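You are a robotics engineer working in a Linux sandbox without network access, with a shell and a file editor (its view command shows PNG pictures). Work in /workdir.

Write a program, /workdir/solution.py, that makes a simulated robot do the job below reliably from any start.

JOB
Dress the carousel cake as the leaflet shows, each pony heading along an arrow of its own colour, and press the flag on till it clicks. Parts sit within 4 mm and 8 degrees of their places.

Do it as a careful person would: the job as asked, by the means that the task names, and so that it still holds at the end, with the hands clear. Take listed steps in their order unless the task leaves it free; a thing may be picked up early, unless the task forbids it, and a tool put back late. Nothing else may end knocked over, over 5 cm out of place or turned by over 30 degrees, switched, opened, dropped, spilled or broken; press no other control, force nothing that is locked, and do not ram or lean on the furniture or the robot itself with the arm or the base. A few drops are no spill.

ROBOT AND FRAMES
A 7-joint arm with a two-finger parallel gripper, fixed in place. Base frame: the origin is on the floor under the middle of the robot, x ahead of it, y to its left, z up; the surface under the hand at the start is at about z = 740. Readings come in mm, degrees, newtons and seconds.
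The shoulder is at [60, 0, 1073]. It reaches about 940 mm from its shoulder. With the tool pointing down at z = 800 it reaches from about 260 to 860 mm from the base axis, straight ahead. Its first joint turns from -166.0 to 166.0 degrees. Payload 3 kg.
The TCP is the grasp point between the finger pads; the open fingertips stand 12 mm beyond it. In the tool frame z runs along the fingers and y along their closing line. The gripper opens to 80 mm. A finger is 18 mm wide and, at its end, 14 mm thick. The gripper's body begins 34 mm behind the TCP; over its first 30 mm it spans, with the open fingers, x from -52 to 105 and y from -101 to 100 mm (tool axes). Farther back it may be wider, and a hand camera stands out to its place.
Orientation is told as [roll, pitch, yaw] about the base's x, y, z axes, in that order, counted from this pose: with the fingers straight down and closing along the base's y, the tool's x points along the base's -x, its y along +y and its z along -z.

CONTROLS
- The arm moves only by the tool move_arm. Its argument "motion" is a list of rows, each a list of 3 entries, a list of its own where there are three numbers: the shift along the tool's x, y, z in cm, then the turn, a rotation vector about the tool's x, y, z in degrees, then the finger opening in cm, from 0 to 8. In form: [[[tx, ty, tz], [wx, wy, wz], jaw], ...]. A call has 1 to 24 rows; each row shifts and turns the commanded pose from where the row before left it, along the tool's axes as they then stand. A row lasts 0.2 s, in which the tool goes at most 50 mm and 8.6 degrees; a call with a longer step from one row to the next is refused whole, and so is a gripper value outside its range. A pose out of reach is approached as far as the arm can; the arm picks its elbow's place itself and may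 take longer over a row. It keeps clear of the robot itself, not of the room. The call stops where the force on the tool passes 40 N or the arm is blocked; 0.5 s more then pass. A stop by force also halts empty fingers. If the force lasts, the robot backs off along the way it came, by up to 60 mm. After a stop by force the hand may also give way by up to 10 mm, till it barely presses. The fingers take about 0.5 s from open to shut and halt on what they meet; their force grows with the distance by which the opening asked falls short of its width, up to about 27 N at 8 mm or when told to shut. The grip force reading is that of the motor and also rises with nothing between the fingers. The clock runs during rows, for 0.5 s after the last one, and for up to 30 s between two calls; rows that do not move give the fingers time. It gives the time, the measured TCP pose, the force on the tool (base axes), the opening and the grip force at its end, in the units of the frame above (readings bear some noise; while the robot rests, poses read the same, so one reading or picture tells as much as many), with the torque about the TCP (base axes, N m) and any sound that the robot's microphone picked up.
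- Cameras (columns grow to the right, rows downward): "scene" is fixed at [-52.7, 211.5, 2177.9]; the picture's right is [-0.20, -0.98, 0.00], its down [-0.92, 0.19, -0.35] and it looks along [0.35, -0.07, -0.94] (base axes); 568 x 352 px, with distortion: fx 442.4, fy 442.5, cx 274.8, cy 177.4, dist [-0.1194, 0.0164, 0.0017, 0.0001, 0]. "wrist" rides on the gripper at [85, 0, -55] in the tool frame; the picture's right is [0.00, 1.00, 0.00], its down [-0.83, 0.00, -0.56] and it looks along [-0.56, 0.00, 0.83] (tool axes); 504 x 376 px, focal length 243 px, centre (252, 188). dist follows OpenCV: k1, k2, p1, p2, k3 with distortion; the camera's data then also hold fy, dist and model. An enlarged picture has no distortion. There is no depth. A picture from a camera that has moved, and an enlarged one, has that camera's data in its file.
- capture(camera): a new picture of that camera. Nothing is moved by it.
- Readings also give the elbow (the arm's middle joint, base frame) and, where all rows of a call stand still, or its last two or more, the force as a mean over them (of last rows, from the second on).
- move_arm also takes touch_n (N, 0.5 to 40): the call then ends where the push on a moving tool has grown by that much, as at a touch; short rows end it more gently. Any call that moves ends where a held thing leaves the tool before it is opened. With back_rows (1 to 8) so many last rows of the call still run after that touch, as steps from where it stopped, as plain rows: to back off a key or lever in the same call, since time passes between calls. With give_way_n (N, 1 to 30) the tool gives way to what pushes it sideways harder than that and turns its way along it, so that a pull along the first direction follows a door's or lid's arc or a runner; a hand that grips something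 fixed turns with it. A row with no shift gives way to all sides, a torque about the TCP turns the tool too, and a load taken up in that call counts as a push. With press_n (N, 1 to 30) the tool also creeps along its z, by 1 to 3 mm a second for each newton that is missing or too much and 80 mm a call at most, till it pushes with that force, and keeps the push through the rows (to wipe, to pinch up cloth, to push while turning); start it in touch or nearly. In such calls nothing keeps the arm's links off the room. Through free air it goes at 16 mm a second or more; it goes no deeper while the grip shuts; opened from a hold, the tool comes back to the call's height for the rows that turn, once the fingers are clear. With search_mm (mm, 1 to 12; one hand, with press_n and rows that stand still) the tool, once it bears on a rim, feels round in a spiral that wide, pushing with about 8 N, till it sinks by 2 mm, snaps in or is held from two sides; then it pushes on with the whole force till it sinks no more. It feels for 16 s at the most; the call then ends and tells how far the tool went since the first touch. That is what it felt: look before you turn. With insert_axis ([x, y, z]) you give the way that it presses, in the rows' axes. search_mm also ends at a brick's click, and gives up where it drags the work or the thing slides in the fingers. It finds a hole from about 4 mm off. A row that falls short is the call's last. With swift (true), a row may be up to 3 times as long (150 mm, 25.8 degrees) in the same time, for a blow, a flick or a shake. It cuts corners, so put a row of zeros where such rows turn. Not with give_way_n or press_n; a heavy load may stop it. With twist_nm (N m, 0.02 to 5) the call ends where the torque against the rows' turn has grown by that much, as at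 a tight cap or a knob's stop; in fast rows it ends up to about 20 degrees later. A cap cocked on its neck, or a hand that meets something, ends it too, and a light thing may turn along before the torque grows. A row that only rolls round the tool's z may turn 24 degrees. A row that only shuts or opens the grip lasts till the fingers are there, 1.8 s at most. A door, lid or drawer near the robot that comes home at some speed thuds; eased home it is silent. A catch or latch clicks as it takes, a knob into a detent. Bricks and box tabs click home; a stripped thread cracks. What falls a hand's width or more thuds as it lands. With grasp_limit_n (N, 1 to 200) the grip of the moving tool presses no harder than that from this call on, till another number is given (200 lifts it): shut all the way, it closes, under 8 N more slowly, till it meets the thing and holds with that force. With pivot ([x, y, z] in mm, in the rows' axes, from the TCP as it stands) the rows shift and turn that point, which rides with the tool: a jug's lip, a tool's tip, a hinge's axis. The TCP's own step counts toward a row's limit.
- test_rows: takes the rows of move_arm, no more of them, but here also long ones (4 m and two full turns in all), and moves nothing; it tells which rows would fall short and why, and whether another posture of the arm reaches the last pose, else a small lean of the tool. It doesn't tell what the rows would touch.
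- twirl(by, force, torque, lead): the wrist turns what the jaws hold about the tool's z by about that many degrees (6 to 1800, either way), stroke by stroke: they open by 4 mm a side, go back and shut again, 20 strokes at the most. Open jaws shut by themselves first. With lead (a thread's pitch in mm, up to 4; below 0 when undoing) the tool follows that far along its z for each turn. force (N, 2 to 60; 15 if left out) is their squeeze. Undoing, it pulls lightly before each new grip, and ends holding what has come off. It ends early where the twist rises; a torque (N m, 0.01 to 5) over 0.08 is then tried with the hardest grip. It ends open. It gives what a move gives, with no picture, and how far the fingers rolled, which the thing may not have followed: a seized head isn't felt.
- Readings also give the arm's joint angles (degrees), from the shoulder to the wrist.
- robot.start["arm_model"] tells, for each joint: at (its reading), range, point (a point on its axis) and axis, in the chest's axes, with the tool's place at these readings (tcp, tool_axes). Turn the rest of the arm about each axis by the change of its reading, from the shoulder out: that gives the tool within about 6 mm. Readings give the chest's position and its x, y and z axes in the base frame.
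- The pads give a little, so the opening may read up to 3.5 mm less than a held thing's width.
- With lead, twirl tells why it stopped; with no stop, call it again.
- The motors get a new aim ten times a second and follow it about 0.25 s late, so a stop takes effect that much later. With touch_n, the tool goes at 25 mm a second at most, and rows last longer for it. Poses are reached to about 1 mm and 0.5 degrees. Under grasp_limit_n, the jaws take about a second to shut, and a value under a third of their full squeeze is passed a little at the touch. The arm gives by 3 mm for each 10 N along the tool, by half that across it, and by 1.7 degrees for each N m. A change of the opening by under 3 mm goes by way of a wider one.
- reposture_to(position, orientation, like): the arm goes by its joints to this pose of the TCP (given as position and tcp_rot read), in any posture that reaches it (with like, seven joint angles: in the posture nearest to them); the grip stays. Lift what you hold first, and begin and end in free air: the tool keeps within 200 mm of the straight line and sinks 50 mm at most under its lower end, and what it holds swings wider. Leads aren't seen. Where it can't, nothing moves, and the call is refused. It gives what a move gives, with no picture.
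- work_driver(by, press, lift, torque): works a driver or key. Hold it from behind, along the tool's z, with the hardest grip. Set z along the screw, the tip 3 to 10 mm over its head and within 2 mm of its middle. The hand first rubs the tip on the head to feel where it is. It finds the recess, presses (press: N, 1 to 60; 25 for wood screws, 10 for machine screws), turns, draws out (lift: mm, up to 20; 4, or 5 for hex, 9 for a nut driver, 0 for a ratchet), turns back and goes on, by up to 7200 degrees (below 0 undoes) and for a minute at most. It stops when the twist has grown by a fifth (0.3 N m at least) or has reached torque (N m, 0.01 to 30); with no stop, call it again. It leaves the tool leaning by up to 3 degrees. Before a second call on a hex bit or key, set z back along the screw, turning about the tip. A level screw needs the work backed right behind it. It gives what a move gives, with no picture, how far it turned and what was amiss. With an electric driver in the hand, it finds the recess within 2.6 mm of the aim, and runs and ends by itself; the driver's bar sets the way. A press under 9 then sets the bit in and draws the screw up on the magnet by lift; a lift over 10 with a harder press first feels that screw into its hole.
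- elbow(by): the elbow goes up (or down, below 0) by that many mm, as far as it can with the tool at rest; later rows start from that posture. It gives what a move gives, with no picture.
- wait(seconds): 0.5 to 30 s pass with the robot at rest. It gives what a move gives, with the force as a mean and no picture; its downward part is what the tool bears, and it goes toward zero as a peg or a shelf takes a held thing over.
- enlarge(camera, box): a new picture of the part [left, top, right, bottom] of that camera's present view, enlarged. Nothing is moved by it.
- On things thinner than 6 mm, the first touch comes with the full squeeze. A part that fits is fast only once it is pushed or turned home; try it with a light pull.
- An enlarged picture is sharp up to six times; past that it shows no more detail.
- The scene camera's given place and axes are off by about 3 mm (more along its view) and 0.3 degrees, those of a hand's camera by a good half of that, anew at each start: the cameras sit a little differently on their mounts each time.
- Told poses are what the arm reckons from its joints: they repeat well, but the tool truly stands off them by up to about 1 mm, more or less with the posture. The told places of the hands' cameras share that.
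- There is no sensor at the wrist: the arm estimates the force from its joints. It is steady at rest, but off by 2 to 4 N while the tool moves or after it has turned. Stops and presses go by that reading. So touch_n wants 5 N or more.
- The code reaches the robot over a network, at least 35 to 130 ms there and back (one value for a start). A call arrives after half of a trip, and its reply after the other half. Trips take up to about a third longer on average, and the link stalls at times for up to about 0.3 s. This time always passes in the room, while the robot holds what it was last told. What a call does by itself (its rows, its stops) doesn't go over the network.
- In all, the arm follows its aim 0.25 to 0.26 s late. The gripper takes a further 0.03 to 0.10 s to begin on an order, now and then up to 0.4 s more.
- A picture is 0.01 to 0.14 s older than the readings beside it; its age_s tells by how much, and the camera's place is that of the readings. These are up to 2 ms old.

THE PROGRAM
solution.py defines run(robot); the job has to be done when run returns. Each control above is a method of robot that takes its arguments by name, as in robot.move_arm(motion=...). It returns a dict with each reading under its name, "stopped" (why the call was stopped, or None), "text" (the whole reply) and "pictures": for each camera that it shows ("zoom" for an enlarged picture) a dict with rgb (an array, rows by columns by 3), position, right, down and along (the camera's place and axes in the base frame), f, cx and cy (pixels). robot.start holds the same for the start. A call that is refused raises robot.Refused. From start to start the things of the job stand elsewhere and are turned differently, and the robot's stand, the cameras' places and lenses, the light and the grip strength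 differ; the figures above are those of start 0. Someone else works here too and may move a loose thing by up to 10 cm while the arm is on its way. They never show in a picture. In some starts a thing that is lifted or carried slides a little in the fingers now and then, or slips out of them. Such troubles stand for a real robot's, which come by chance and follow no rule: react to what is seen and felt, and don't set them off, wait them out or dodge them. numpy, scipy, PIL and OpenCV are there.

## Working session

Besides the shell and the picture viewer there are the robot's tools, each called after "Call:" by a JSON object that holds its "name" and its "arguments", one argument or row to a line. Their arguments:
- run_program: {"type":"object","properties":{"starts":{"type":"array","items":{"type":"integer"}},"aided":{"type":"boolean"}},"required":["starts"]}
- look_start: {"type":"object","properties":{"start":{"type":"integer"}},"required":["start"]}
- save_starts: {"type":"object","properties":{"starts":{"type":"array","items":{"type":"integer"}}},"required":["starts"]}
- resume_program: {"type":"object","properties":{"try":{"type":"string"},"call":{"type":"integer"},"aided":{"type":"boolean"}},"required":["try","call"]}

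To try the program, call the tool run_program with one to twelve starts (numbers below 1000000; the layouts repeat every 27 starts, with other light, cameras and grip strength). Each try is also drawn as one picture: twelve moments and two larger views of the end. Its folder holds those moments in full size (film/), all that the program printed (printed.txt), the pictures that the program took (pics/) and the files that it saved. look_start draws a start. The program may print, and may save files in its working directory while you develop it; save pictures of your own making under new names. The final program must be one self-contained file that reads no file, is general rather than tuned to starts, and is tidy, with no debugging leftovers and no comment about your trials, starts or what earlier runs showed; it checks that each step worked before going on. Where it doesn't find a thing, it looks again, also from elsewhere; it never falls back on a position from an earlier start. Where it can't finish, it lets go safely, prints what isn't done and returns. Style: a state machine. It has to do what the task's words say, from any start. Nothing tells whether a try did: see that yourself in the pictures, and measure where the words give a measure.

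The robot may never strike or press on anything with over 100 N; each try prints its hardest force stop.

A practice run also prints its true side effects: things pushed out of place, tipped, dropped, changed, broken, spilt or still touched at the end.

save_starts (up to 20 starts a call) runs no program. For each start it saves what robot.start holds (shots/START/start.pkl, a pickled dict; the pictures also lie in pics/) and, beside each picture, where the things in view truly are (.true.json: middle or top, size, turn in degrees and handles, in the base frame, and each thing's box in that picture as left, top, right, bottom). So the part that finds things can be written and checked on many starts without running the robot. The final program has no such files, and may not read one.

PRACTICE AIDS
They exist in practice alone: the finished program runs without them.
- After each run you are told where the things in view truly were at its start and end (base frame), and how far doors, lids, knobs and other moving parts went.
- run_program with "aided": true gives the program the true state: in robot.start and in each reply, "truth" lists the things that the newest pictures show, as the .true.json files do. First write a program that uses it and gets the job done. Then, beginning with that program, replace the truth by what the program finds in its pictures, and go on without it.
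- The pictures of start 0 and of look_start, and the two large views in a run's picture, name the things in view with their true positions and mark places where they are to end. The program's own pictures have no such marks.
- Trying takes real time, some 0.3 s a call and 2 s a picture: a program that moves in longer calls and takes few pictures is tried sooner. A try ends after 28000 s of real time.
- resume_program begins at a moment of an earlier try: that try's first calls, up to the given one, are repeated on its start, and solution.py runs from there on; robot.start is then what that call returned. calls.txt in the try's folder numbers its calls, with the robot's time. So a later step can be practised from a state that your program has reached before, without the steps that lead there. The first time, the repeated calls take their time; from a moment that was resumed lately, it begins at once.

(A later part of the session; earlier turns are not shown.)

Call:
{"name": "run_program", "arguments": {
  "starts": [164,167,181,36,117,168,123,124,125,130,131,132]
}}

```text
start 164: the program ran to its end; ended at 913 s after 529 calls; force stops 0; side effects: none; picture: runs/035_start164/film.png
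truly, at the start (base frame, mm): iced cake middle [415.0, 325.0, 791.0], turned -90.0 degrees; pink pony biscuit middle [330.0, 710.0, 782.0], turned -90.0 degrees; blue pony biscuit middle [410.0, 623.0, 782.0], turned -90.0 degrees; yellow pony biscuit middle [490.0, 710.0, 782.0], turned 90.0 degrees; pink pony biscuit middle [490.0, 623.0, 782.0], turned 90.0 degrees; blue pony biscuit middle [410.0, 710.0, 782.0], turned -90.0 degrees; yellow pony biscuit middle [330.0, 623.0, 782.0], turned -90.0 degrees; candy stick middle [330.0, 550.0, 819.0], turned -90.0 degrees; candy stick middle [410.0, 550.0, 819.0], turned -90.0 degrees; candy stick middle [490.0, 550.0, 819.0], turned -90.0 degrees; candy stick middle [330.0, 495.0, 819.0], turned -90.0 degrees; candy stick middle [410.0, 495.0, 819.0], turned -90.0 degrees; candy stick middle [490.0, 495.0, 819.0], turned -90.0 degrees; centre pole middle [502.0, 143.0, 863.0], turned -90.0 degrees; striped canopy middle [432.0, -56.0, 788.0], turned 65.0 degrees; wooden bead middle [384.0, 112.0, 762.0], turned -108.0 degrees
truly, at the end (base frame, mm): iced cake middle [415.0, 325.0, 791.0], turned -90.0 degrees; pink pony biscuit middle [380.0, 386.0, 846.0], turned -150.0 degrees; blue pony biscuit middle [345.0, 325.0, 846.0], turned -90.0 degrees; yellow pony biscuit middle [379.0, 264.0, 846.0], turned -30.0 degrees; candy stick middle [354.0, 290.0, 871.0], turned -92.0 degrees; candy stick middle [354.0, 360.0, 871.0], turned -94.0 degrees; striped canopy middle [416.0, 325.0, 958.0], turned 150.0 degrees; wooden bead middle [415.0, 325.0, 1004.0], turned -81.0 degrees; pennant flag middle [416.0, 310.0, 1049.0], turned -90.0 degrees
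park flag | park blue pony 8 | The blue pony stopped 10 mm short of its seat. | park yellow pony 13 | park pink pony 11 | The carousel is dressed and the flag has clicked. [2191s 286MB]

start 167: the program ran to its end; ended at 806 s after 481 calls; force stops 0; side effects: none; picture: runs/035_start167/film.png
truly, at the start (base frame, mm): iced cake middle [515.0, 225.0, 791.0], turned -90.0 degrees; pink pony biscuit middle [430.0, 610.0, 782.0], turned -90.0 degrees; blue pony biscuit middle [510.0, 523.0, 782.0], turned -90.0 degrees; yellow pony biscuit middle [590.0, 610.0, 782.0], turned 90.0 degrees; pink pony biscuit middle [590.0, 523.0, 782.0], turned 90.0 degrees; blue pony biscuit middle [510.0, 610.0, 782.0], turned -90.0 degrees; yellow pony biscuit middle [430.0, 523.0, 782.0], turned -90.0 degrees; candy stick middle [430.0, 450.0, 819.0], turned -90.0 degrees; candy stick middle [510.0, 450.0, 819.0], turned -90.0 degrees; candy stick middle [590.0, 450.0, 819.0], turned -90.0 degrees; candy stick middle [430.0, 395.0, 819.0], turned -90.0 degrees; candy stick middle [510.0, 395.0, 819.0], turned -90.0 degrees; candy stick middle [590.0, 395.0, 819.0], turned -90.0 degrees; centre pole middle [602.0, 43.0, 863.0], turned -90.0 degrees; striped canopy middle [488.0, -165.0, 788.0], turned 170.0 degrees; wooden bead middle [383.0, 12.0, 762.0], turned 152.0 degrees
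truly, at the end (base frame, mm): iced cake middle [515.0, 225.0, 791.0], turned -90.0 degrees; pink pony biscuit middle [480.0, 286.0, 846.0], turned -150.0 degrees; blue pony biscuit middle [445.0, 225.0, 846.0], turned -90.0 degrees; yellow pony biscuit middle [480.0, 164.0, 846.0], turned -30.0 degrees; candy stick middle [455.0, 260.0, 871.0], turned -92.0 degrees; candy stick middle [455.0, 190.0, 871.0], turned -94.0 degrees; striped canopy middle [515.0, 226.0, 958.0], turned -150.0 degrees; wooden bead middle [516.0, 225.0, 1004.0], turned 129.0 degrees; pennant flag middle [515.0, 210.0, 1049.0], turned -90.0 degrees
park pink pony 11 | The pink pony stopped 12 mm short of its seat. | The carousel is dressed and the flag has clicked. [2025s 335MB]

start 181: the program ran to its end; ended at 899 s after 541 calls; force stops 0; side effects: none; picture: runs/035_start181/film.png
truly, at the start (base frame, mm): iced cake middle [347.0, 523.0, 791.0], turned -45.0 degrees; pink pony biscuit middle [14.0, 735.0, 782.0], turned -45.0 degrees; blue pony biscuit middle [132.0, 730.0, 782.0], turned -45.0 degrees; yellow pony biscuit middle [127.0, 849.0, 782.0], turned 135.0 degrees; pink pony biscuit middle [189.0, 787.0, 782.0], turned 135.0 degrees; blue pony biscuit middle [71.0, 792.0, 782.0], turned -45.0 degrees; yellow pony biscuit middle [76.0, 674.0, 782.0], turned -45.0 degrees; candy stick middle [127.0, 622.0, 819.0], turned -45.0 degrees; candy stick middle [184.0, 679.0, 819.0], turned -45.0 degrees; candy stick middle [241.0, 735.0, 819.0], turned -45.0 degrees; candy stick middle [166.0, 583.0, 819.0], turned -45.0 degrees; candy stick middle [223.0, 640.0, 819.0], turned -45.0 degrees; candy stick middle [279.0, 696.0, 819.0], turned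 -45.0 degrees; centre pole middle [537.0, 456.0, 863.0], turned -45.0 degrees; striped canopy middle [586.0, 258.0, 788.0], turned 157.0 degrees; wooden bead middle [547.0, 498.0, 762.0], turned 115.0 degrees
truly, at the end (base frame, mm): iced cake middle [347.0, 523.0, 791.0], turned -45.0 degrees; pink pony biscuit middle [414.0, 505.0, 846.0], turned 75.0 degrees; blue pony biscuit middle [396.0, 572.0, 846.0], turned 135.0 degrees; yellow pony biscuit middle [329.0, 591.0, 846.0], turned -165.0 degrees; pink pony biscuit middle [279.0, 541.0, 846.0], turned -105.0 degrees; blue pony biscuit middle [297.0, 473.0, 846.0], turned -45.0 degrees; yellow pony biscuit middle [365.0, 455.0, 846.0], turned 15.0 degrees; candy stick middle [364.0, 591.0, 871.0], turned -77.0 degrees; candy stick middle [297.0, 573.0, 871.0], turned -46.0 degrees; candy stick middle [328.0, 455.0, 871.0], turned -76.0 degrees; candy stick middle [395.0, 474.0, 871.0], turned -76.0 degrees; candy stick middle [279.0, 505.0, 871.0], turned -76.0 degrees; candy stick middle [414.0, 542.0, 871.0], turned -45.0 degrees; centre pole middle [346.0, 523.0, 915.0], turned -30.0 degrees; striped canopy middle [347.0, 524.0, 958.0], turned -165.0 degrees; wooden bead middle [347.0, 524.0, 1004.0], turned 130.0 degrees
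park bead | LIFT, blue pony: the part has slid too far to be carried | park pink pony 11 | park blue pony 8 | The blue pony stopped 12 mm short of its seat. | The carousel is dressed and the flag has clicked. [2139s 300MB]

start 36: the program ran to its end; ended at 554 s after 367 calls; force stops 0; side effects: none; picture: runs/035_start36/film.png
truly, at the start (base frame, mm): iced cake middle [311.0, 417.0, 791.0], turned -45.0 degrees; pink pony biscuit middle [-21.0, 629.0, 782.0], turned -45.0 degrees; blue pony biscuit middle [97.0, 624.0, 782.0], turned -45.0 degrees; yellow pony biscuit middle [92.0, 742.0, 782.0], turned 135.0 degrees; pink pony biscuit middle [154.0, 681.0, 782.0], turned 135.0 degrees; blue pony biscuit middle [36.0, 686.0, 782.0], turned -45.0 degrees; yellow pony biscuit middle [40.0, 568.0, 782.0], turned -45.0 degrees; candy stick middle [92.0, 516.0, 819.0], turned -45.0 degrees; candy stick middle [149.0, 573.0, 819.0], turned -45.0 degrees; candy stick middle [205.0, 629.0, 819.0], turned -45.0 degrees; candy stick middle [131.0, 477.0, 819.0], turned -45.0 degrees; candy stick middle [188.0, 534.0, 819.0], turned -45.0 degrees; candy stick middle [244.0, 590.0, 819.0], turned -45.0 degrees; centre pole middle [501.0, 350.0, 863.0], turned -45.0 degrees; striped canopy middle [562.0, 228.0, 788.0], turned -134.0 degrees; wooden bead middle [442.0, 175.0, 762.0], turned -122.0 degrees
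truly, at the end (base frame, mm): iced cake middle [311.0, 417.0, 791.0], turned -45.0 degrees; pink pony biscuit middle [244.0, 435.0, 846.0], turned -105.0 degrees; blue pony biscuit middle [262.0, 368.0, 846.0], turned -45.0 degrees; yellow pony biscuit middle [293.0, 485.0, 846.0], turned -165.0 degrees; pink pony biscuit middle [379.0, 399.0, 846.0], turned 75.0 degrees; blue pony biscuit middle [361.0, 466.0, 846.0], turned 135.0 degrees; yellow pony biscuit middle [329.0, 349.0, 846.0], turned 15.0 degrees; candy stick middle [92.0, 516.0, 819.0], turned -45.0 degrees; candy stick middle [149.0, 573.0, 819.0], turned -45.0 degrees; candy stick middle [205.0, 629.0, 819.0], turned -45.0 degrees; candy stick middle [134.0, 477.0, 820.0], turned -56.0 degrees; candy stick middle [188.0, 534.0, 819.0], turned -45.0 degrees; candy stick middle [244.0, 590.0, 819.0], turned -45.0 degrees; centre pole middle [312.0, 417.0, 915.0], turned -30.0 degrees; striped canopy middle [562.0, 228.0, 788.0], turned -134.0 degrees; wooden bead middle [442.0, 175.0, 762.0], turned -122.0 degrees
LIFT, stick: the part has slid too far to be carried | VERIFY, stick: the part does not stand where it was set down | APPROACH, stick: the part is not where it was seen | APPROACH, stick: the part is not where it was seen | APPROACH, stick: the part is not where it was seen | APPROACH, stick: the part is not where it was seen | APPROACH, stick: the part is not where it was seen | Not done: canopy, stick, stick, stick, stick, stick, stick, bead, flag. [1739s 231MB]

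start 117: the program ran to its end; ended at 710 s after 441 calls; force stops 0; side effects: none; picture: runs/035_start117/film.png
truly, at the start (base frame, mm): iced cake middle [311.0, 417.0, 791.0], turned -45.0 degrees; pink pony biscuit middle [-21.0, 629.0, 782.0], turned -45.0 degrees; blue pony biscuit middle [97.0, 624.0, 782.0], turned -45.0 degrees; yellow pony biscuit middle [92.0, 742.0, 782.0], turned 135.0 degrees; pink pony biscuit middle [154.0, 681.0, 782.0], turned 135.0 degrees; blue pony biscuit middle [36.0, 686.0, 782.0], turned -45.0 degrees; yellow pony biscuit middle [40.0, 568.0, 782.0], turned -45.0 degrees; candy stick middle [92.0, 516.0, 819.0], turned -45.0 degrees; candy stick middle [149.0, 573.0, 819.0], turned -45.0 degrees; candy stick middle [205.0, 629.0, 819.0], turned -45.0 degrees; candy stick middle [131.0, 477.0, 819.0], turned -45.0 degrees; candy stick middle [188.0, 534.0, 819.0], turned -45.0 degrees; candy stick middle [244.0, 590.0, 819.0], turned -45.0 degrees; centre pole middle [501.0, 350.0, 863.0], turned -45.0 degrees; striped canopy middle [562.0, 228.0, 788.0], turned -134.0 degrees; wooden bead middle [442.0, 175.0, 762.0], turned -122.0 degrees
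truly, at the end (base frame, mm): iced cake middle [311.0, 417.0, 791.0], turned -45.0 degrees; pink pony biscuit middle [243.0, 436.0, 846.0], turned -105.0 degrees; blue pony biscuit middle [262.0, 367.0, 846.0], turned -45.0 degrees; yellow pony biscuit middle [329.0, 350.0, 846.0], turned 15.0 degrees; candy stick middle [293.0, 350.0, 871.0], turned -47.0 degrees; candy stick middle [244.0, 400.0, 871.0], turned -79.0 degrees; striped canopy middle [311.0, 417.0, 958.0], turned -105.0 degrees; wooden bead middle [311.0, 418.0, 1004.0], turned -63.0 degrees; pennant flag middle [322.0, 407.0, 1049.0], turned -45.0 degrees
The carousel is dressed and the flag has clicked. [1929s 281MB]

start 168: the program ran to its end; ended at 698 s after 428 calls; force stops 0; side effects: none; picture: runs/035_start168/film.png
truly, at the start (base frame, mm): iced cake middle [465.0, 225.0, 791.0], turned -90.0 degrees; pink pony biscuit middle [380.0, 610.0, 782.0], turned -90.0 degrees; blue pony biscuit middle [460.0, 523.0, 782.0], turned -90.0 degrees; yellow pony biscuit middle [540.0, 610.0, 782.0], turned 90.0 degrees; pink pony biscuit middle [540.0, 523.0, 782.0], turned 90.0 degrees; blue pony biscuit middle [460.0, 610.0, 782.0], turned -90.0 degrees; yellow pony biscuit middle [380.0, 523.0, 782.0], turned -90.0 degrees; candy stick middle [380.0, 450.0, 819.0], turned -90.0 degrees; candy stick middle [460.0, 450.0, 819.0], turned -90.0 degrees; candy stick middle [540.0, 450.0, 819.0], turned -90.0 degrees; candy stick middle [380.0, 395.0, 819.0], turned -90.0 degrees; candy stick middle [460.0, 395.0, 819.0], turned -90.0 degrees; candy stick middle [540.0, 395.0, 819.0], turned -90.0 degrees; centre pole middle [552.0, 43.0, 863.0], turned -90.0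 degrees; striped canopy middle [475.0, -151.0, 788.0], turned -5.0 degrees; wooden bead middle [367.0, 84.0, 762.0], turned 177.0 degrees
truly, at the end (base frame, mm): iced cake middle [465.0, 225.0, 791.0], turned -90.0 degrees; pink pony biscuit middle [430.0, 286.0, 846.0], turned -150.0 degrees; blue pony biscuit middle [395.0, 225.0, 846.0], turned -90.0 degrees; yellow pony biscuit middle [430.0, 165.0, 846.0], turned -30.0 degrees; candy stick middle [404.0, 260.0, 871.0], turned -92.0 degrees; candy stick middle [405.0, 190.0, 871.0], turned -91.0 degrees; striped canopy middle [465.0, 226.0, 958.0], turned 90.0 degrees; wooden bead middle [465.0, 225.0, 1004.0], turned -170.0 degrees; pennant flag middle [465.0, 210.0, 1049.0], turned -90.0 degrees
The carousel is dressed and the flag has clicked. [1879s 339MB]

start 123: the program ran to its end; ended at 767 s after 471 calls; force stops 0; side effects: none; picture: runs/035_start123/film.png
truly, at the start (base frame, mm): iced cake middle [276.0, 453.0, 791.0], turned -45.0 degrees; pink pony biscuit middle [-57.0, 665.0, 782.0], turned -45.0 degrees; blue pony biscuit middle [62.0, 660.0, 782.0], turned -45.0 degrees; yellow pony biscuit middle [57.0, 778.0, 782.0], turned 135.0 degrees; pink pony biscuit middle [118.0, 716.0, 782.0], turned 135.0 degrees; blue pony biscuit middle [0.0, 721.0, 782.0], turned -45.0 degrees; yellow pony biscuit middle [5.0, 603.0, 782.0], turned -45.0 degrees; candy stick middle [57.0, 552.0, 819.0], turned -45.0 degrees; candy stick middle [113.0, 608.0, 819.0], turned -45.0 degrees; candy stick middle [170.0, 665.0, 819.0], turned -45.0 degrees; candy stick middle [96.0, 513.0, 819.0], turned -45.0 degrees; candy stick middle [152.0, 569.0, 819.0], turned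 -45.0 degrees; candy stick middle [209.0, 626.0, 819.0], turned -45.0 degrees; centre pole middle [466.0, 385.0, 863.0], turned -45.0 degrees; striped canopy middle [561.0, 199.0, 788.0], turned 138.0 degrees; wooden bead middle [388.0, 356.0, 762.0], turned 170.0 degrees
truly, at the end (base frame, mm): iced cake middle [276.0, 453.0, 791.0], turned -45.0 degrees; pink pony biscuit middle [208.0, 471.0, 846.0], turned -105.0 degrees; blue pony biscuit middle [226.0, 403.0, 846.0], turned -45.0 degrees; yellow pony biscuit middle [294.0, 385.0, 846.0], turned 15.0 degrees; candy stick middle [257.0, 385.0, 871.0], turned -76.0 degrees; candy stick middle [208.0, 435.0, 871.0], turned -78.0 degrees; striped canopy middle [275.0, 453.0, 958.0], turned -165.0 degrees; wooden bead middle [276.0, 452.0, 1004.0], turned -172.0 degrees; pennant flag middle [286.0, 442.0, 1049.0], turned -45.0 degrees
INJ pole 0 7 | INJ pony 1 -20 | CARRY, blue pony: the part has tipped too far in the fingers | INJ stick 0 7 | INJ stick 4 7 | INJ flag 0 7 | The carousel is dressed and the flag has clicked. [1966s 237MB]

start 124: the program ran to its end; ended at 822 s after 509 calls; force stops 0; side effects: none; picture: runs/035_start124/film.png
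truly, at the start (base frame, mm): iced cake middle [318.0, 337.0, 791.0], turned -45.0 degrees; pink pony biscuit middle [-15.0, 548.0, 782.0], turned -45.0 degrees; blue pony biscuit middle [103.0, 544.0, 782.0], turned -45.0 degrees; yellow pony biscuit middle [97.0, 662.0, 782.0], turned 135.0 degrees; pink pony biscuit middle [159.0, 600.0, 782.0], turned 135.0 degrees; blue pony biscuit middle [41.0, 605.0, 782.0], turned -45.0 degrees; yellow pony biscuit middle [46.0, 487.0, 782.0], turned -45.0 degrees; candy stick middle [98.0, 435.0, 819.0], turned -45.0 degrees; candy stick middle [154.0, 492.0, 819.0], turned -45.0 degrees; candy stick middle [211.0, 549.0, 819.0], turned -45.0 degrees; candy stick middle [137.0, 397.0, 819.0], turned -45.0 degrees; candy stick middle [194.0, 453.0, 819.0], turned -45.0 degrees; candy stick middle [250.0, 510.0, 819.0], turned -45.0 degrees; centre pole middle [508.0, 271.0, 863.0], turned -45.0 degrees; striped canopy middle [590.0, 74.0, 788.0], turned 77.0 degrees; wooden bead middle [371.0, 522.0, 750.0], turned -15.0 degrees
truly, at the end (base frame, mm): iced cake middle [318.0, 337.0, 791.0], turned -45.0 degrees; pink pony biscuit middle [250.0, 355.0, 846.0], turned -104.0 degrees; blue pony biscuit middle [268.0, 287.0, 846.0], turned -45.0 degrees; yellow pony biscuit middle [336.0, 270.0, 846.0], turned 15.0 degrees; pink pony biscuit middle [385.0, 320.0, 846.0], turned 75.0 degrees; candy stick middle [300.0, 269.0, 871.0], turned -45.0 degrees; candy stick middle [250.0, 318.0, 871.0], turned -47.0 degrees; candy stick middle [368.0, 288.0, 871.0], turned -76.0 degrees; striped canopy middle [319.0, 336.0, 958.0], turned 135.0 degrees; wooden bead middle [319.0, 337.0, 1004.0], turned -24.0 degrees; pennant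 flag middle [329.0, 326.0, 1049.0], turned -45.0 degrees
INJ pole 0 -7 | INJ pony 1 -20 | CARRY, yellow pony: the part has tipped too far in the fingers | INJ pony 3 20 | CARRY, blue pony: the part has tipped too far in the fingers | INJ pony 5 20 | CARRY, yellow pony: the part has tipped too far in the fingers | INJ stick 0 -7 | INJ stick 4 -7 | INJ flag 0 -7 | The carousel is dressed and the flag has clicked. [2040s 231MB]

start 125: the program ran to its end; ended at 729 s after 438 calls; force stops 0; side effects: none; picture: runs/035_start125/film.png
truly, at the start (base frame, mm): iced cake middle [276.0, 382.0, 791.0], turned -45.0 degrees; pink pony biscuit middle [-56.0, 594.0, 782.0], turned -45.0 degrees; blue pony biscuit middle [62.0, 589.0, 782.0], turned -45.0 degrees; yellow pony biscuit middle [57.0, 707.0, 782.0], turned 135.0 degrees; pink pony biscuit middle [118.0, 646.0, 782.0], turned 135.0 degrees; blue pony biscuit middle [0.0, 651.0, 782.0], turned -45.0 degrees; yellow pony biscuit middle [5.0, 532.0, 782.0], turned -45.0 degrees; candy stick middle [57.0, 481.0, 819.0], turned -45.0 degrees; candy stick middle [113.0, 537.0, 819.0], turned -45.0 degrees; candy stick middle [170.0, 594.0, 819.0], turned -45.0 degrees; candy stick middle [96.0, 442.0, 819.0], turned -45.0 degrees; candy stick middle [152.0, 498.0, 819.0], turned -45.0 degrees; candy stick middle [209.0, 555.0, 819.0], turned -45.0 degrees; centre pole middle [466.0, 315.0, 863.0], turned -45.0 degrees; striped canopy middle [530.0, 170.0, 788.0], turned -45.0 degrees; wooden bead middle [327.0, 129.0, 762.0], turned -54.0 degrees
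truly, at the end (base frame, mm): iced cake middle [276.0, 382.0, 791.0], turned -45.0 degrees; pink pony biscuit middle [208.0, 400.0, 846.0], turned -105.0 degrees; blue pony biscuit middle [226.0, 332.0, 846.0], turned -45.0 degrees; pink pony biscuit middle [344.0, 363.0, 846.0], turned 75.0 degrees; blue pony biscuit middle [325.0, 431.0, 846.0], turned 135.0 degrees; yellow pony biscuit middle [294.0, 314.0, 846.0], turned 15.0 degrees; candy stick middle [258.0, 314.0, 871.0], turned -80.0 degrees; candy stick middle [208.0, 364.0, 871.0], turned -78.0 degrees; candy stick middle [325.0, 332.0, 871.0], turned -49.0 degrees; centre pole middle [276.0, 382.0, 915.0], turned 0.0 degrees; striped canopy middle [277.0, 381.0, 958.0], turned 15.0 degrees; wooden bead middle [276.0, 381.0, 1004.0], turned -51.0 degrees; pennant flag middle [287.0, 371.0, 1049.0], turned -45.0 degrees
INJ pole 0 4 | INJ pony 1 12 | INJ pony 3 12 | INJ pony 5 12 | INJ stick 0 4 | INJ stick 4 4 | INJ flag 0 4 | The carousel is dressed and the flag has clicked. [1931s 225MB]

start 130: the program ran to its end; ended at 817 s after 505 calls; force stops 0; side effects: none; picture: runs/035_start130/film.png
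truly, at the start (base frame, mm): iced cake middle [515.0, 175.0, 791.0], turned -90.0 degrees; pink pony biscuit middle [430.0, 560.0, 782.0], turned -90.0 degrees; blue pony biscuit middle [510.0, 473.0, 782.0], turned -90.0 degrees; yellow pony biscuit middle [590.0, 560.0, 782.0], turned 90.0 degrees; pink pony biscuit middle [590.0, 473.0, 782.0], turned 90.0 degrees; blue pony biscuit middle [510.0, 560.0, 782.0], turned -90.0 degrees; yellow pony biscuit middle [430.0, 473.0, 782.0], turned -90.0 degrees; candy stick middle [430.0, 400.0, 819.0], turned -90.0 degrees; candy stick middle [510.0, 400.0, 819.0], turned -90.0 degrees; candy stick middle [590.0, 400.0, 819.0], turned -90.0 degrees; candy stick middle [430.0, 345.0, 819.0], turned -90.0 degrees; candy stick middle [510.0, 345.0, 819.0], turned -90.0 degrees; candy stick middle [590.0, 345.0, 819.0], turned -90.0 degrees; centre pole middle [602.0, -7.0, 863.0], turned -90.0 degrees; striped canopy middle [545.0, -155.0, 788.0], turned -90.0 degrees; wooden bead middle [392.0, -85.0, 762.0], turned 86.0 degrees
truly, at the end (base frame, mm): iced cake middle [515.0, 175.0, 791.0], turned -90.0 degrees; pink pony biscuit middle [480.0, 236.0, 846.0], turned -150.0 degrees; blue pony biscuit middle [445.0, 175.0, 846.0], turned -90.0 degrees; yellow pony biscuit middle [480.0, 115.0, 846.0], turned -30.0 degrees; candy stick middle [454.0, 140.0, 871.0], turned -92.0 degrees; candy stick middle [454.0, 210.0, 871.0], turned -136.0 degrees; striped canopy middle [515.0, 176.0, 958.0], turned -30.0 degrees; wooden bead middle [515.0, 176.0, 1004.0], turned 84.0 degrees; pennant flag middle [515.0, 160.0, 1049.0], turned -90.0 degrees
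INJ pole 0 -4 | INJ pony 1 -12 | INJ pony 3 12 | INJ pony 5 -12 | CARRY, yellow pony: the part has tipped too far in the fingers | INJ stick 0 -4 | LIFT, stick: the part has slid too far to be carried | The stick stopped 5 mm short of its seat. | The stick stopped 5 mm short of its seat. | INJ stick 4 -4 | INJ flag 0 -4 | The carousel is dressed and the flag has clicked. [2014s 238MB]

start 131: the program ran to its end; ended at 758 s after 459 calls; force stops 0; side effects: none; picture: runs/035_start131/film.png
truly, at the start (base frame, mm): iced cake middle [382.0, 488.0, 791.0], turned -45.0 degrees; pink pony biscuit middle [50.0, 700.0, 782.0], turned -45.0 degrees; blue pony biscuit middle [168.0, 695.0, 782.0], turned -45.0 degrees; yellow pony biscuit middle [163.0, 813.0, 782.0], turned 135.0 degrees; pink pony biscuit middle [224.0, 752.0, 782.0], turned 135.0 degrees; blue pony biscuit middle [106.0, 757.0, 782.0], turned -45.0 degrees; yellow pony biscuit middle [111.0, 638.0, 782.0], turned -45.0 degrees; candy stick middle [163.0, 587.0, 819.0], turned -45.0 degrees; candy stick middle [219.0, 643.0, 819.0], turned -45.0 degrees; candy stick middle [276.0, 700.0, 819.0], turned -45.0 degrees; candy stick middle [202.0, 548.0, 819.0], turned -45.0 degrees; candy stick middle [258.0, 605.0, 819.0], turned -45.0 degrees; candy stick middle [315.0, 661.0, 819.0], turned -45.0 degrees; centre pole middle [572.0, 421.0, 863.0], turned -45.0 degrees; striped canopy middle [672.0, 205.0, 788.0], turned -148.0 degrees; wooden bead middle [453.0, 320.0, 762.0], turned 137.0 degrees
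truly, at the end (base frame, mm): iced cake middle [382.0, 488.0, 791.0], turned -45.0 degrees; pink pony biscuit middle [315.0, 506.0, 846.0], turned -105.0 degrees; blue pony biscuit middle [333.0, 439.0, 846.0], turned -45.0 degrees; yellow pony biscuit middle [363.0, 556.0, 846.0], turned -165.0 degrees; yellow pony biscuit middle [399.0, 421.0, 846.0], turned 15.0 degrees; candy stick middle [332.0, 538.0, 871.0], turned -47.0 degrees; candy stick middle [314.0, 470.0, 871.0], turned -48.0 degrees; candy stick middle [364.0, 421.0, 871.0], turned -77.0 degrees; striped canopy middle [381.0, 487.0, 958.0], turned -105.0 degrees; wooden bead middle [382.0, 488.0, 1004.0], turned -178.0 degrees; pennant flag middle [392.0, 477.0, 1049.0], turned -45.0 degrees
INJ pole 0 8 | park pink pony 11 | INJ stick 0 8 | INJ stick 4 8 | INJ flag 0 8 | The carousel is dressed and the flag has clicked. [2014s 227MB]

start 132: the program ran to its end; ended at 874 s after 517 calls; force stops 0; side effects: none; picture: runs/035_start132/film.png
truly, at the start (base frame, mm): iced cake middle [347.0, 523.0, 791.0], turned -45.0 degrees; pink pony biscuit middle [14.0, 735.0, 782.0], turned -45.0 degrees; blue pony biscuit middle [132.0, 730.0, 782.0], turned -45.0 degrees; yellow pony biscuit middle [127.0, 849.0, 782.0], turned 135.0 degrees; pink pony biscuit middle [189.0, 787.0, 782.0], turned 135.0 degrees; blue pony biscuit middle [71.0, 792.0, 782.0], turned -45.0 degrees; yellow pony biscuit middle [76.0, 674.0, 782.0], turned -45.0 degrees; candy stick middle [127.0, 622.0, 819.0], turned -45.0 degrees; candy stick middle [184.0, 679.0, 819.0], turned -45.0 degrees; candy stick middle [241.0, 735.0, 819.0], turned -45.0 degrees; candy stick middle [166.0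, 583.0, 819.0], turned -45.0 degrees; candy stick middle [223.0, 640.0, 819.0], turned -45.0 degrees; candy stick middle [279.0, 696.0, 819.0], turned -45.0 degrees; centre pole middle [537.0, 456.0, 863.0], turned -45.0 degrees; striped canopy middle [601.0, 311.0, 788.0], turned -45.0 degrees; wooden bead middle [443.0, 353.0, 762.0], turned -96.0 degrees
truly, at the end (base frame, mm): iced cake middle [347.0, 523.0, 791.0], turned -45.0 degrees; pink pony biscuit middle [279.0, 542.0, 846.0], turned -105.0 degrees; blue pony biscuit middle [297.0, 473.0, 846.0], turned -45.0 degrees; yellow pony biscuit middle [365.0, 456.0, 846.0], turned 15.0 degrees; candy stick middle [279.0, 505.0, 871.0], turned -48.0 degrees; candy stick middle [328.0, 456.0, 871.0], turned -108.0 degrees; striped canopy middle [346.0, 523.0, 958.0], turned -45.0 degrees; wooden bead middle [346.0, 523.0, 1004.0], turned -35.0 degrees; pennant flag middle [357.0, 512.0, 1049.0], turned -45.0 degrees
INJ pole 0 -8 | INJ pony 1 -25 | CARRY, pink pony: the part has tipped too far in the fingers | park pink pony 11 | park blue pony 8 | The blue pony stopped 9 mm short of its seat. | INJ stick 0 -8 | INJ stick 4 -8 | INJ flag 0 -8 | The carousel is dressed and the flag has clicked. [2072s 378MB]
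```

```bash
cd /workdir; grep -n "== stick" runs/035_start36/out.txt | head -2; awk '/== stick/{f=1} f' runs/035_start36/out.txt | cut -c1-210 | head -90
```

```text
199:== stick 2 cost 1.3 [131. 477. 751.] -> [329. 484. 803.] tilt 0 3s
242:== stick 2 cost 1.3 [138. 477. 751.] -> [329. 484. 803.] tilt 0 9s
== stick 2 cost 1.3 [131. 477. 751.] -> [329. 484. 803.] tilt 0 3s
stick 2:APPROACH n207 t365.1
  [211] pic
     measure_standing stick support 0.57 moved [-0.8 -0.9  0.8] tilt 0.0 yaw -1.2
stick 2:GRASP n211 t369.6
stick 2:LIFT n214 t374.1
  [217] pic
     measure_held stick support 0.66 moved [  0.2   1.8 -18.1] tilt 0.8 yaw -0.5
>>> LIFT, stick: the part has slid too far to be carried
stick 2:RECOVER n217 t377.0
stick 2:PUT_BACK n217 t377.0
stick 2:CARRY n217 t377.0
stick 2:AIM n218 t380.1
  [220] pic
     measure_held stick support 0.65 moved [-0.1 -0.3  0.4] tilt 0.1 yaw -0.4
   seat moved [-198.4   -8.2  -51.3] goal moved [ 0.9 -2.7 17.6] 0.8
stick 2:INSERT n220 t381.2
  [221] move t384.5 [131.9, 473.2, 921.1] [0.6, -0.5, 108.9] F[-0.2, -0.3, 1.0] op8.9 
  [222] move t385.4 [132.2, 473.3, 912.3] [0.6, -0.5, 108.9] F[-1.1, -0.8, -0.5] op8.9 
  [223] move t388.2 [131.2, 474.4, 881.6] [0.5, -0.6, 108.8] F[0.6, 0.0, 2.0] op8.9 
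stick 2:RELEASE n223 t388.2
stick 2:VERIFY n225 t390.6
  [226] pic
     measure_standing stick support 0.17 moved [0.5 2.5 0.1] tilt 0.0 yaw 42.1
  [228] pic
     measure_standing stick support 0.16 moved [ 3.3 -4.   0. ] tilt 0.0 yaw 46.5
  [229] pic
>>> VERIFY, stick: the part does not stand where it was set down
stick 2:RECOVER n229 t392.5
stick 2:CHOOSE n229 t392.5
:SURVEY n229 t392.5
  [232] pic
  [233] pic
  [235] pic
  [236] pic
  [238] pic
  [239] pic
  [242] pic
  [243] pic
  [245] pic
  [246] pic
   lost [] 34s
:CHOOSE n246 t406.5
== stick 2 cost 1.3 [138. 477. 751.] -> [329. 484. 803.] tilt 0 9s
stick 2:APPROACH n247 t415.2
  [252] pic
     measure_standing stick support 0.19 moved [-0.2 -0.7 -0.1] tilt 0.0 yaw -23.1
  [254] pic
     measure_standing stick support 0.21 moved [-0.2  0.3 -0.1] tilt 0.0 yaw -13.9
  [255] pic
>>> APPROACH, stick: the part is not where it was seen
stick 2:RECOVER n255 t423.6
stick 2:CHOOSE n256 t425.1
:SURVEY n256 t425.1
  [259] pic
  [260] pic
  [262] pic
  [263] pic
  [265] pic
  [266] pic
  [269] pic
  [270] pic
  [272] pic
  [273] pic
   lost [] 35s
:CHOOSE n273 t438.4
== stick 2 cost 1.3 [138. 477. 751.] -> [329. 484. 803.] tilt 0 10s
stick 2:APPROACH n274 t448.1
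  [279] pic
     measure_standing stick support 0.21 moved [ 0.4 -0.7  0.2] tilt 0.0 yaw -67.1
  [281] pic
     measure_standing stick support 0.20 moved [ 0.3  0.2 -0. ] tilt 0.0 yaw -60.0
  [282] pic
>>> APPROACH, stick: the part is not where it was seen
stick 2:RECOVER n282 t454.9
stick 2:CHOOSE n283 t456.7
:SURVEY n283 t456.7
  [286] pic
  [287] pic
  [289] pic
  [290] pic
  [292] pic
  [293] pic
  [296] pic
  [297] pic
  [299] pic
  [300] pic
   lost [] 24s
:CHOOSE n300 t469.5
== stick 2 cost 1.3 [139. 477. 751.] -> [329. 484. 803.] tilt 0 16s
```

```bash
cd /workdir; cat src/d4_measuring.py src/d3_fitting.py
```

```text
# ----------------------------------------------------------------------------------------------
# Measuring a thing whose place is roughly known
# ----------------------------------------------------------------------------------------------
# How far each kind may be turned about its own axis unnoticed, and the step in which to search for that.
SPIN_SEARCH = {'cake': (4, 1), 'pole': (0, 1), 'tip': (0, 1), 'stick': (90, 12), 'pony': (4, 2), 'canopy': (15, 1.5),
               'bead': (0, 1), 'flag': (18, 3)}
# How far each kind may shift sideways between the pads, the tilts round which to search for it, and its spin.
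PLAY_IN_HAND = {'pole': (6, span(6, 6), 0), 'stick': (6, span(10, 10), 0), 'pony': (9, span(30, 10), 0),
                'canopy': (6, 0, 14), 'bead': (6, span(20, 10), 0), 'flag': (6, span(10, 10), 26)}
SLIDE_EVIDENCE = 0.06


def measure_standing(pictures, kind, frame, reach, blockers=NOTHING, stilt=np.inf):
    """Finds a thing within reach of where it is thought to stand; on a stilt of some length it leans as it shifts."""
    spin, step = SPIN_SEARCH[kind]
    slack = max(0.5, reach / 8)
    shifts = span(reach, 1.6 * slack)
    moves = displacements(shifts, shifts, 0, 0, 0, span(spin, step))
    moves[:, :3, :3] = rotation(np.degrees(np.cross(UP, place_of(moves)) / stilt)) @ moves[:, :3, :3]
    lean = np.degrees(2 / stilt)
    spreads = (2, 2, 0.5, lean, lean, spin / 3)
    return best_of(fitted(pictures, kind, start, spreads, start, blockers, (1.5 + slack, 1.2, 0.8, 0.6))
                   for start in likeliest(pictures, kind, [frame], moves, slack, 4, blockers))


def measure_tipped(picture, frame, blockers):
    """Finds a pony that may have jammed askew in its slot."""
    moves = displacements(span(5, 1), span(1, 0.5), np.arange(9.0), 0, span(30, 2), 0)
    return best_of(fitted([picture], 'pony', start, (1, 1, 1, 0.1, 2, 0.5), start, blockers, (1, 0.7, 0.5))
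                   for start in likeliest([picture], 'pony', [frame], moves, 0.4, 4, blockers))


def between_pads(tool, kind, frame):
    """Whether the pads would have a hold on a part in this frame."""
    local = placed(inverse(tool) @ frame, SHAPES[kind])
    return (np.abs(local[:, (0, 2)] - (0, 3)) < 9 + local[:, 3:]).all(1).any()


def measure_held(picture, kind, frame):
    """Finds the part between the fingers, where it may have slid and tipped in the plane of the pads."""
    axis = frame[:3, 2]
    across = unit(np.cross(picture.tool[:3, 1], axis))
    pivot = inverse(frame) @ pose(place_of(frame), np.column_stack([across, np.cross(axis, across), axis]))
    pivot = pivot @ pose(place_of(inverse(frame @ pivot) @ picture.tool) * (kind == 'pony', 0, 1))
    sway, tilts, spin = PLAY_IN_HAND[kind]

    def moves(*ranges):
        return pivot @ displacements(*ranges) @ inverse(pivot)

    def settled(guess, count, spreads, *ranges):
        return best_of(fitted([picture], kind, start, spreads, start @ pivot, reaches=(0.9, 0.6, 0.4))
                       for start in likeliest([picture], kind, [guess], moves(*ranges), 0.3, count))

    still = settled(frame, 4, (0.5, 1, 0.4, 0.5, 0.15, 1),
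                    span(1.6, 0.4), span(2.4, 0.3), span(1, 0.5), 0, 0, span(spin, 2))
    guesses = [still.frame]
    for start in still.frame @ moves(0, 0, (-26, -14, -2), 0, tilts, 0):
        guesses += likeliest([picture], kind, [start],
                             moves(span(sway, 1), span(1, 1), span(6, 1.2), 0, span(5.2, 1.7), 0), 0.6, 2)
    fine = (span(1.2, 0.4), span(0.8, 0.4), span(1.5, 0.5), 0, span(2, 1), span(spin / 2, 2))

    def best_held(frames):
        return best_of(settled(guess, 1, (1.5, 1, 1.5, 0.5, 2, 2), *fine)
                       for guess in frames if between_pads(picture.tool, kind, guess))

    slid = best_held(guesses)
    sight = unit(placed(slid.frame, SHAPES[kind])[:, :3].mean(0) - picture.eye)
    slid = best_of([slid, best_held(shifted(slid.frame, sight * depth) for depth in (-8, -4, 4, 8))])
    return slid if slid.support > still.support + SLIDE_EVIDENCE else still


def calibrated(pictures, cake):
    """Fits the cake's frame and the hand camera's mounting to views from several sides; returns the frame."""
    mounting, values = pictures[0].mounting, np.zeros(10)
    spreads = np.array([5, 5, 0.6, 3, 1, 1, 2.5, 0.12, 0.12, 0.12])

    def moved(by):
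        return cake @ upright(by[:3], by[3])

    def misses(by):
        return np.concatenate([outline.misses(moved(by), outline.picture.told @ displacement(by[4:]))
                               for outline in outlines])

    mounting[:] = np.eye(4)
    outlines, moves = [], displacements(span(16, 2), span(16, 2), span(6, 6), 0, 0, span(2, 2))
    for picture in pictures:
        alone = best_of(fitted([picture], 'cake', start, (3, 3, 4, 0.3, 0.3, 1), reaches=(3, 2, 1.2, 0.8))
                        for start in likeliest([picture], 'cake', [cake], moves, 1.2, 3))
        outlines.append(Outline(picture, 'cake', alone.frame).search(2))
    weights = 0.1 * np.concatenate([outline.strength for outline in outlines])
    for tolerance in (16, 8, 4, 2, 1, 0.7):
        values = settle(misses, weights * tolerance ** 2, values, spreads, tolerance)
    mounting[:] = displacement(values[4:])
    return moved(values)


# ----------------------------------------------------------------------------------------------
# Laying a thing's edges onto the edges in pictures
# ----------------------------------------------------------------------------------------------
NOTHING = np.zeros((0, 4))


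def hidden_by(blockers, eye, points):
    """Which points lie behind one of the balls."""
    rays, offsets = unit(points - eye), blockers[:, :3] - eye
    along = rays @ offsets.T
    passing = (offsets ** 2).sum(1) - along ** 2 < blockers[:, 3] ** 2
    return (passing & (along > 0) & (along + blockers[:, 3] < np.linalg.norm(points - eye, axis=1)[:, None])).any(1)


class Outline:
    """The edges that a thing in some frame shows in a picture, and the picture's edges beside them."""

    def __init__(self, picture, kind, frame, blockers=NOTHING):
        self.picture = picture
        points, directions = visible_edges(LOOKS[kind], transform(inverse(frame), picture.eye[None])[0])
        world = transform(frame, points)
        pixels = picture.project(world)
        along = picture.project(transform(frame, points + 0.1 * directions)) - pixels
        length = np.linalg.norm(along, axis=1) / (0.1 * picture.scale_at(world))
        good = picture.shows(pixels) & (length > 0.25) & ~hidden_by(blockers, picture.eye, world)
        self.points, self.directions, self.pixels = points[good], directions[good], pixels[good]
        self.normals = unit(along[good])[:, ::-1] * [1, -1]
        self.share = good.sum() / max(1, (length > 0.25).sum())
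        self.scale = picture.scale_at(world).mean() if len(world) else 1.0
        self.found = self.strength = None

    def search(self, reach):
        """Finds the best edge within so many pixels on the normal through each point."""
        steps = np.arange(-np.ceil(reach) - 1.5, np.ceil(reach) + 1.6, 0.5)
        line = self.pixels[:, None] + self.normals[:, None] * steps[:, None]
        beside = self.normals[:, None, ::-1] * [1.2, -1.2]
        strips = np.array([sample(self.picture.opponent, line + side * beside) for side in range(-2, 3)])
        colours = strips.mean(0)
        slope = np.linalg.norm(colours[:, 2:] - colours[:, :-2], axis=2)
        peaks = (slope[:, 1:-1] >= slope[:, 2:]) & (slope[:, 1:-1] > slope[:, :-2])
        askew = np.linalg.norm(strips[3:].mean(0) - strips[:2].mean(0), axis=2)[:, 2:-2] / 3.6
        floor = 0.02 * (colours[:, 2:-2, 0] + 20)
        strength = peaks * slope[:, 1:-1] ** 2 / (slope[:, 1:-1] ** 2 + 4 * askew ** 2 + floor ** 2)
        worth = strength * slope[:, 1:-1] ** 0.25 * np.exp(-0.8 * (steps[2:-2] / reach) ** 2)
        best, rows = worth.argmax(1), np.arange(len(line))
        before, peak, after = (slope[rows, best + shift] for shift in range(3))
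        offset = steps[best + 2] + 0.25 * np.clip((after - before) / np.maximum(2 * peak - before - after, 1e-6), -1, 1)
        self.strength = strength[rows, best]
        self.found = self.pixels + self.normals * offset[:, None]
        return self

    def misses(self, frame, camera=None):
        """How many pixels each edge of the thing lies from the edge found for it."""
        return ((self.picture.project(transform(frame, self.points), camera) - self.found) * self.normals).sum(1)

    def agreement(self, frames, slack):
        """How well the picture's edges run along these ones in each of many frames, give or take slack mm."""
        grain = self.picture.grain(slack * self.scale)
        chosen = np.arange(len(self.points)) * 0.618 % 1 * len(self.points) < 120
        pixels = self.picture.project(transform(frames, self.points[chosen]))
        along = self.picture.project(transform(frames, (self.points + 0.1 * self.directions)[chosen])) - pixels
        expected = -np.exp(2j * np.arctan2(along[..., 1], along[..., 0]))
        return ((self.picture.look_up(grain, pixels) * expected.conj()).real * self.picture.shows(pixels)).mean(1)


def settle(misses, weights, values, spreads, tolerance):
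    """Values near zero, in units of their spreads, that make most of the misses small."""
    now = misses(values)
    slopes = np.column_stack([(misses(values + step) - now) / 0.01 if step.any() else 0 * now
                              for step in np.diag(spreads) * 0.01])
    change = np.zeros(len(values))
    for _ in range(8):
        trust = weights / (1 + ((now + slopes @ change) / tolerance) ** 2) ** 1.5 / tolerance ** 2
        normal = slopes.T @ (slopes * trust[:, None]) + np.eye(len(values))
        change = -np.linalg.solve(normal, slopes.T @ (trust * now) + values / np.maximum(spreads, 1e-9))
    return values + change * spreads


def displacement(values):
    """The pose for three shifts and a rotation vector."""
    return pose(values[:3], rotation(values[3:]))


class Sighting:
    """A frame for a thing, with the share of its edges that the pictures bear out."""

    def __init__(self, frame, support):
        self.frame, self.support = frame, support


def fitted(pictures, kind, frame, spreads, pivot=None, blockers=NOTHING, reaches=(2.5, 1.5, 0.9, 0.6)):
    """Lays a thing's edges onto the pictures; it may shift and turn along the pivot's axes by about the spreads."""
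    pivot = pose(place_of(frame)) if pivot is None else pivot
    values, spreads, rest = np.zeros(6), np.array(spreads, float), inverse(pivot) @ frame

    def moved(by):
        return pivot @ displacement(by) @ rest

    def outlines(reach):
        drawn = [Outline(picture, kind, moved(values), blockers) for picture in pictures]
        return [outline.search(max(1.5, reach * outline.scale)) for outline in drawn if outline.share > 0.2]

    for reach in reaches:
        seen = outlines(reach)
        if not seen:
            return Sighting(frame, 0.0)
        tolerance = np.concatenate([np.full(len(o.points), max(0.6, 0.25 * reach * o.scale)) for o in seen])
        values = settle(lambda by: np.concatenate([outline.misses(moved(by)) for outline in seen]),
                        0.2 * np.concatenate([outline.strength for outline in seen]), values, spreads, tolerance)
    borne = [o.strength * np.exp(-0.5 * (o.misses(moved(values)) / (0.6 + 0.06 * o.scale)) ** 2) for o in outlines(0.4)]
    return Sighting(moved(values), np.concatenate(borne).mean() if borne else 0.0)


def displacements(*ranges):
    """The poses for all combinations of three shifts and three turns."""
    values = np.array(list(itertools.product(*[np.atleast_1d(entry) for entry in ranges])), float)
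    frames = np.tile(np.eye(4), (len(values), 1, 1))
    frames[:, :3, 3], frames[:, :3, :3] = values[:, :3], rotation(values[:, 3:])
    return frames


def span(reach, step):
    return np.arange(-np.floor(reach / step), np.floor(reach / step) + 1) * step


def likeliest(pictures, kind, starts, moves, slack, count, blockers=NOTHING):
    """The few distinct frames, out of all moves from all starts, in which a thing best agrees with the pictures."""
    frames, score = np.array(starts)[:, None] @ moves, np.zeros((len(starts), len(moves)))
    for (index, start), picture in itertools.product(enumerate(starts), pictures):
        outline = Outline(picture, kind, start, blockers)
        if outline.share > 0.2:
            score[index] += np.concatenate([outline.agreement(batch, slack) for batch in batches(frames[index], 200)])
    frames, score = frames.reshape(-1, 4, 4), score.ravel()
    marks = transform(frames, SHAPES[kind][::max(1, len(SHAPES[kind]) // 6), :3] + [3, 0, 0])
    chosen = []
    while len(chosen) < count and np.isfinite(score.max()):
        chosen.append(frames[score.argmax()])
        score[np.linalg.norm(marks - marks[score.argmax()], axis=2).max(1) < 1.5 + 2 * slack] = -np.inf
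    return chosen


def best_of(sightings):
    return max(sightings, key=lambda sighting: sighting.support, default=Sighting(np.eye(4), 0.0))
```

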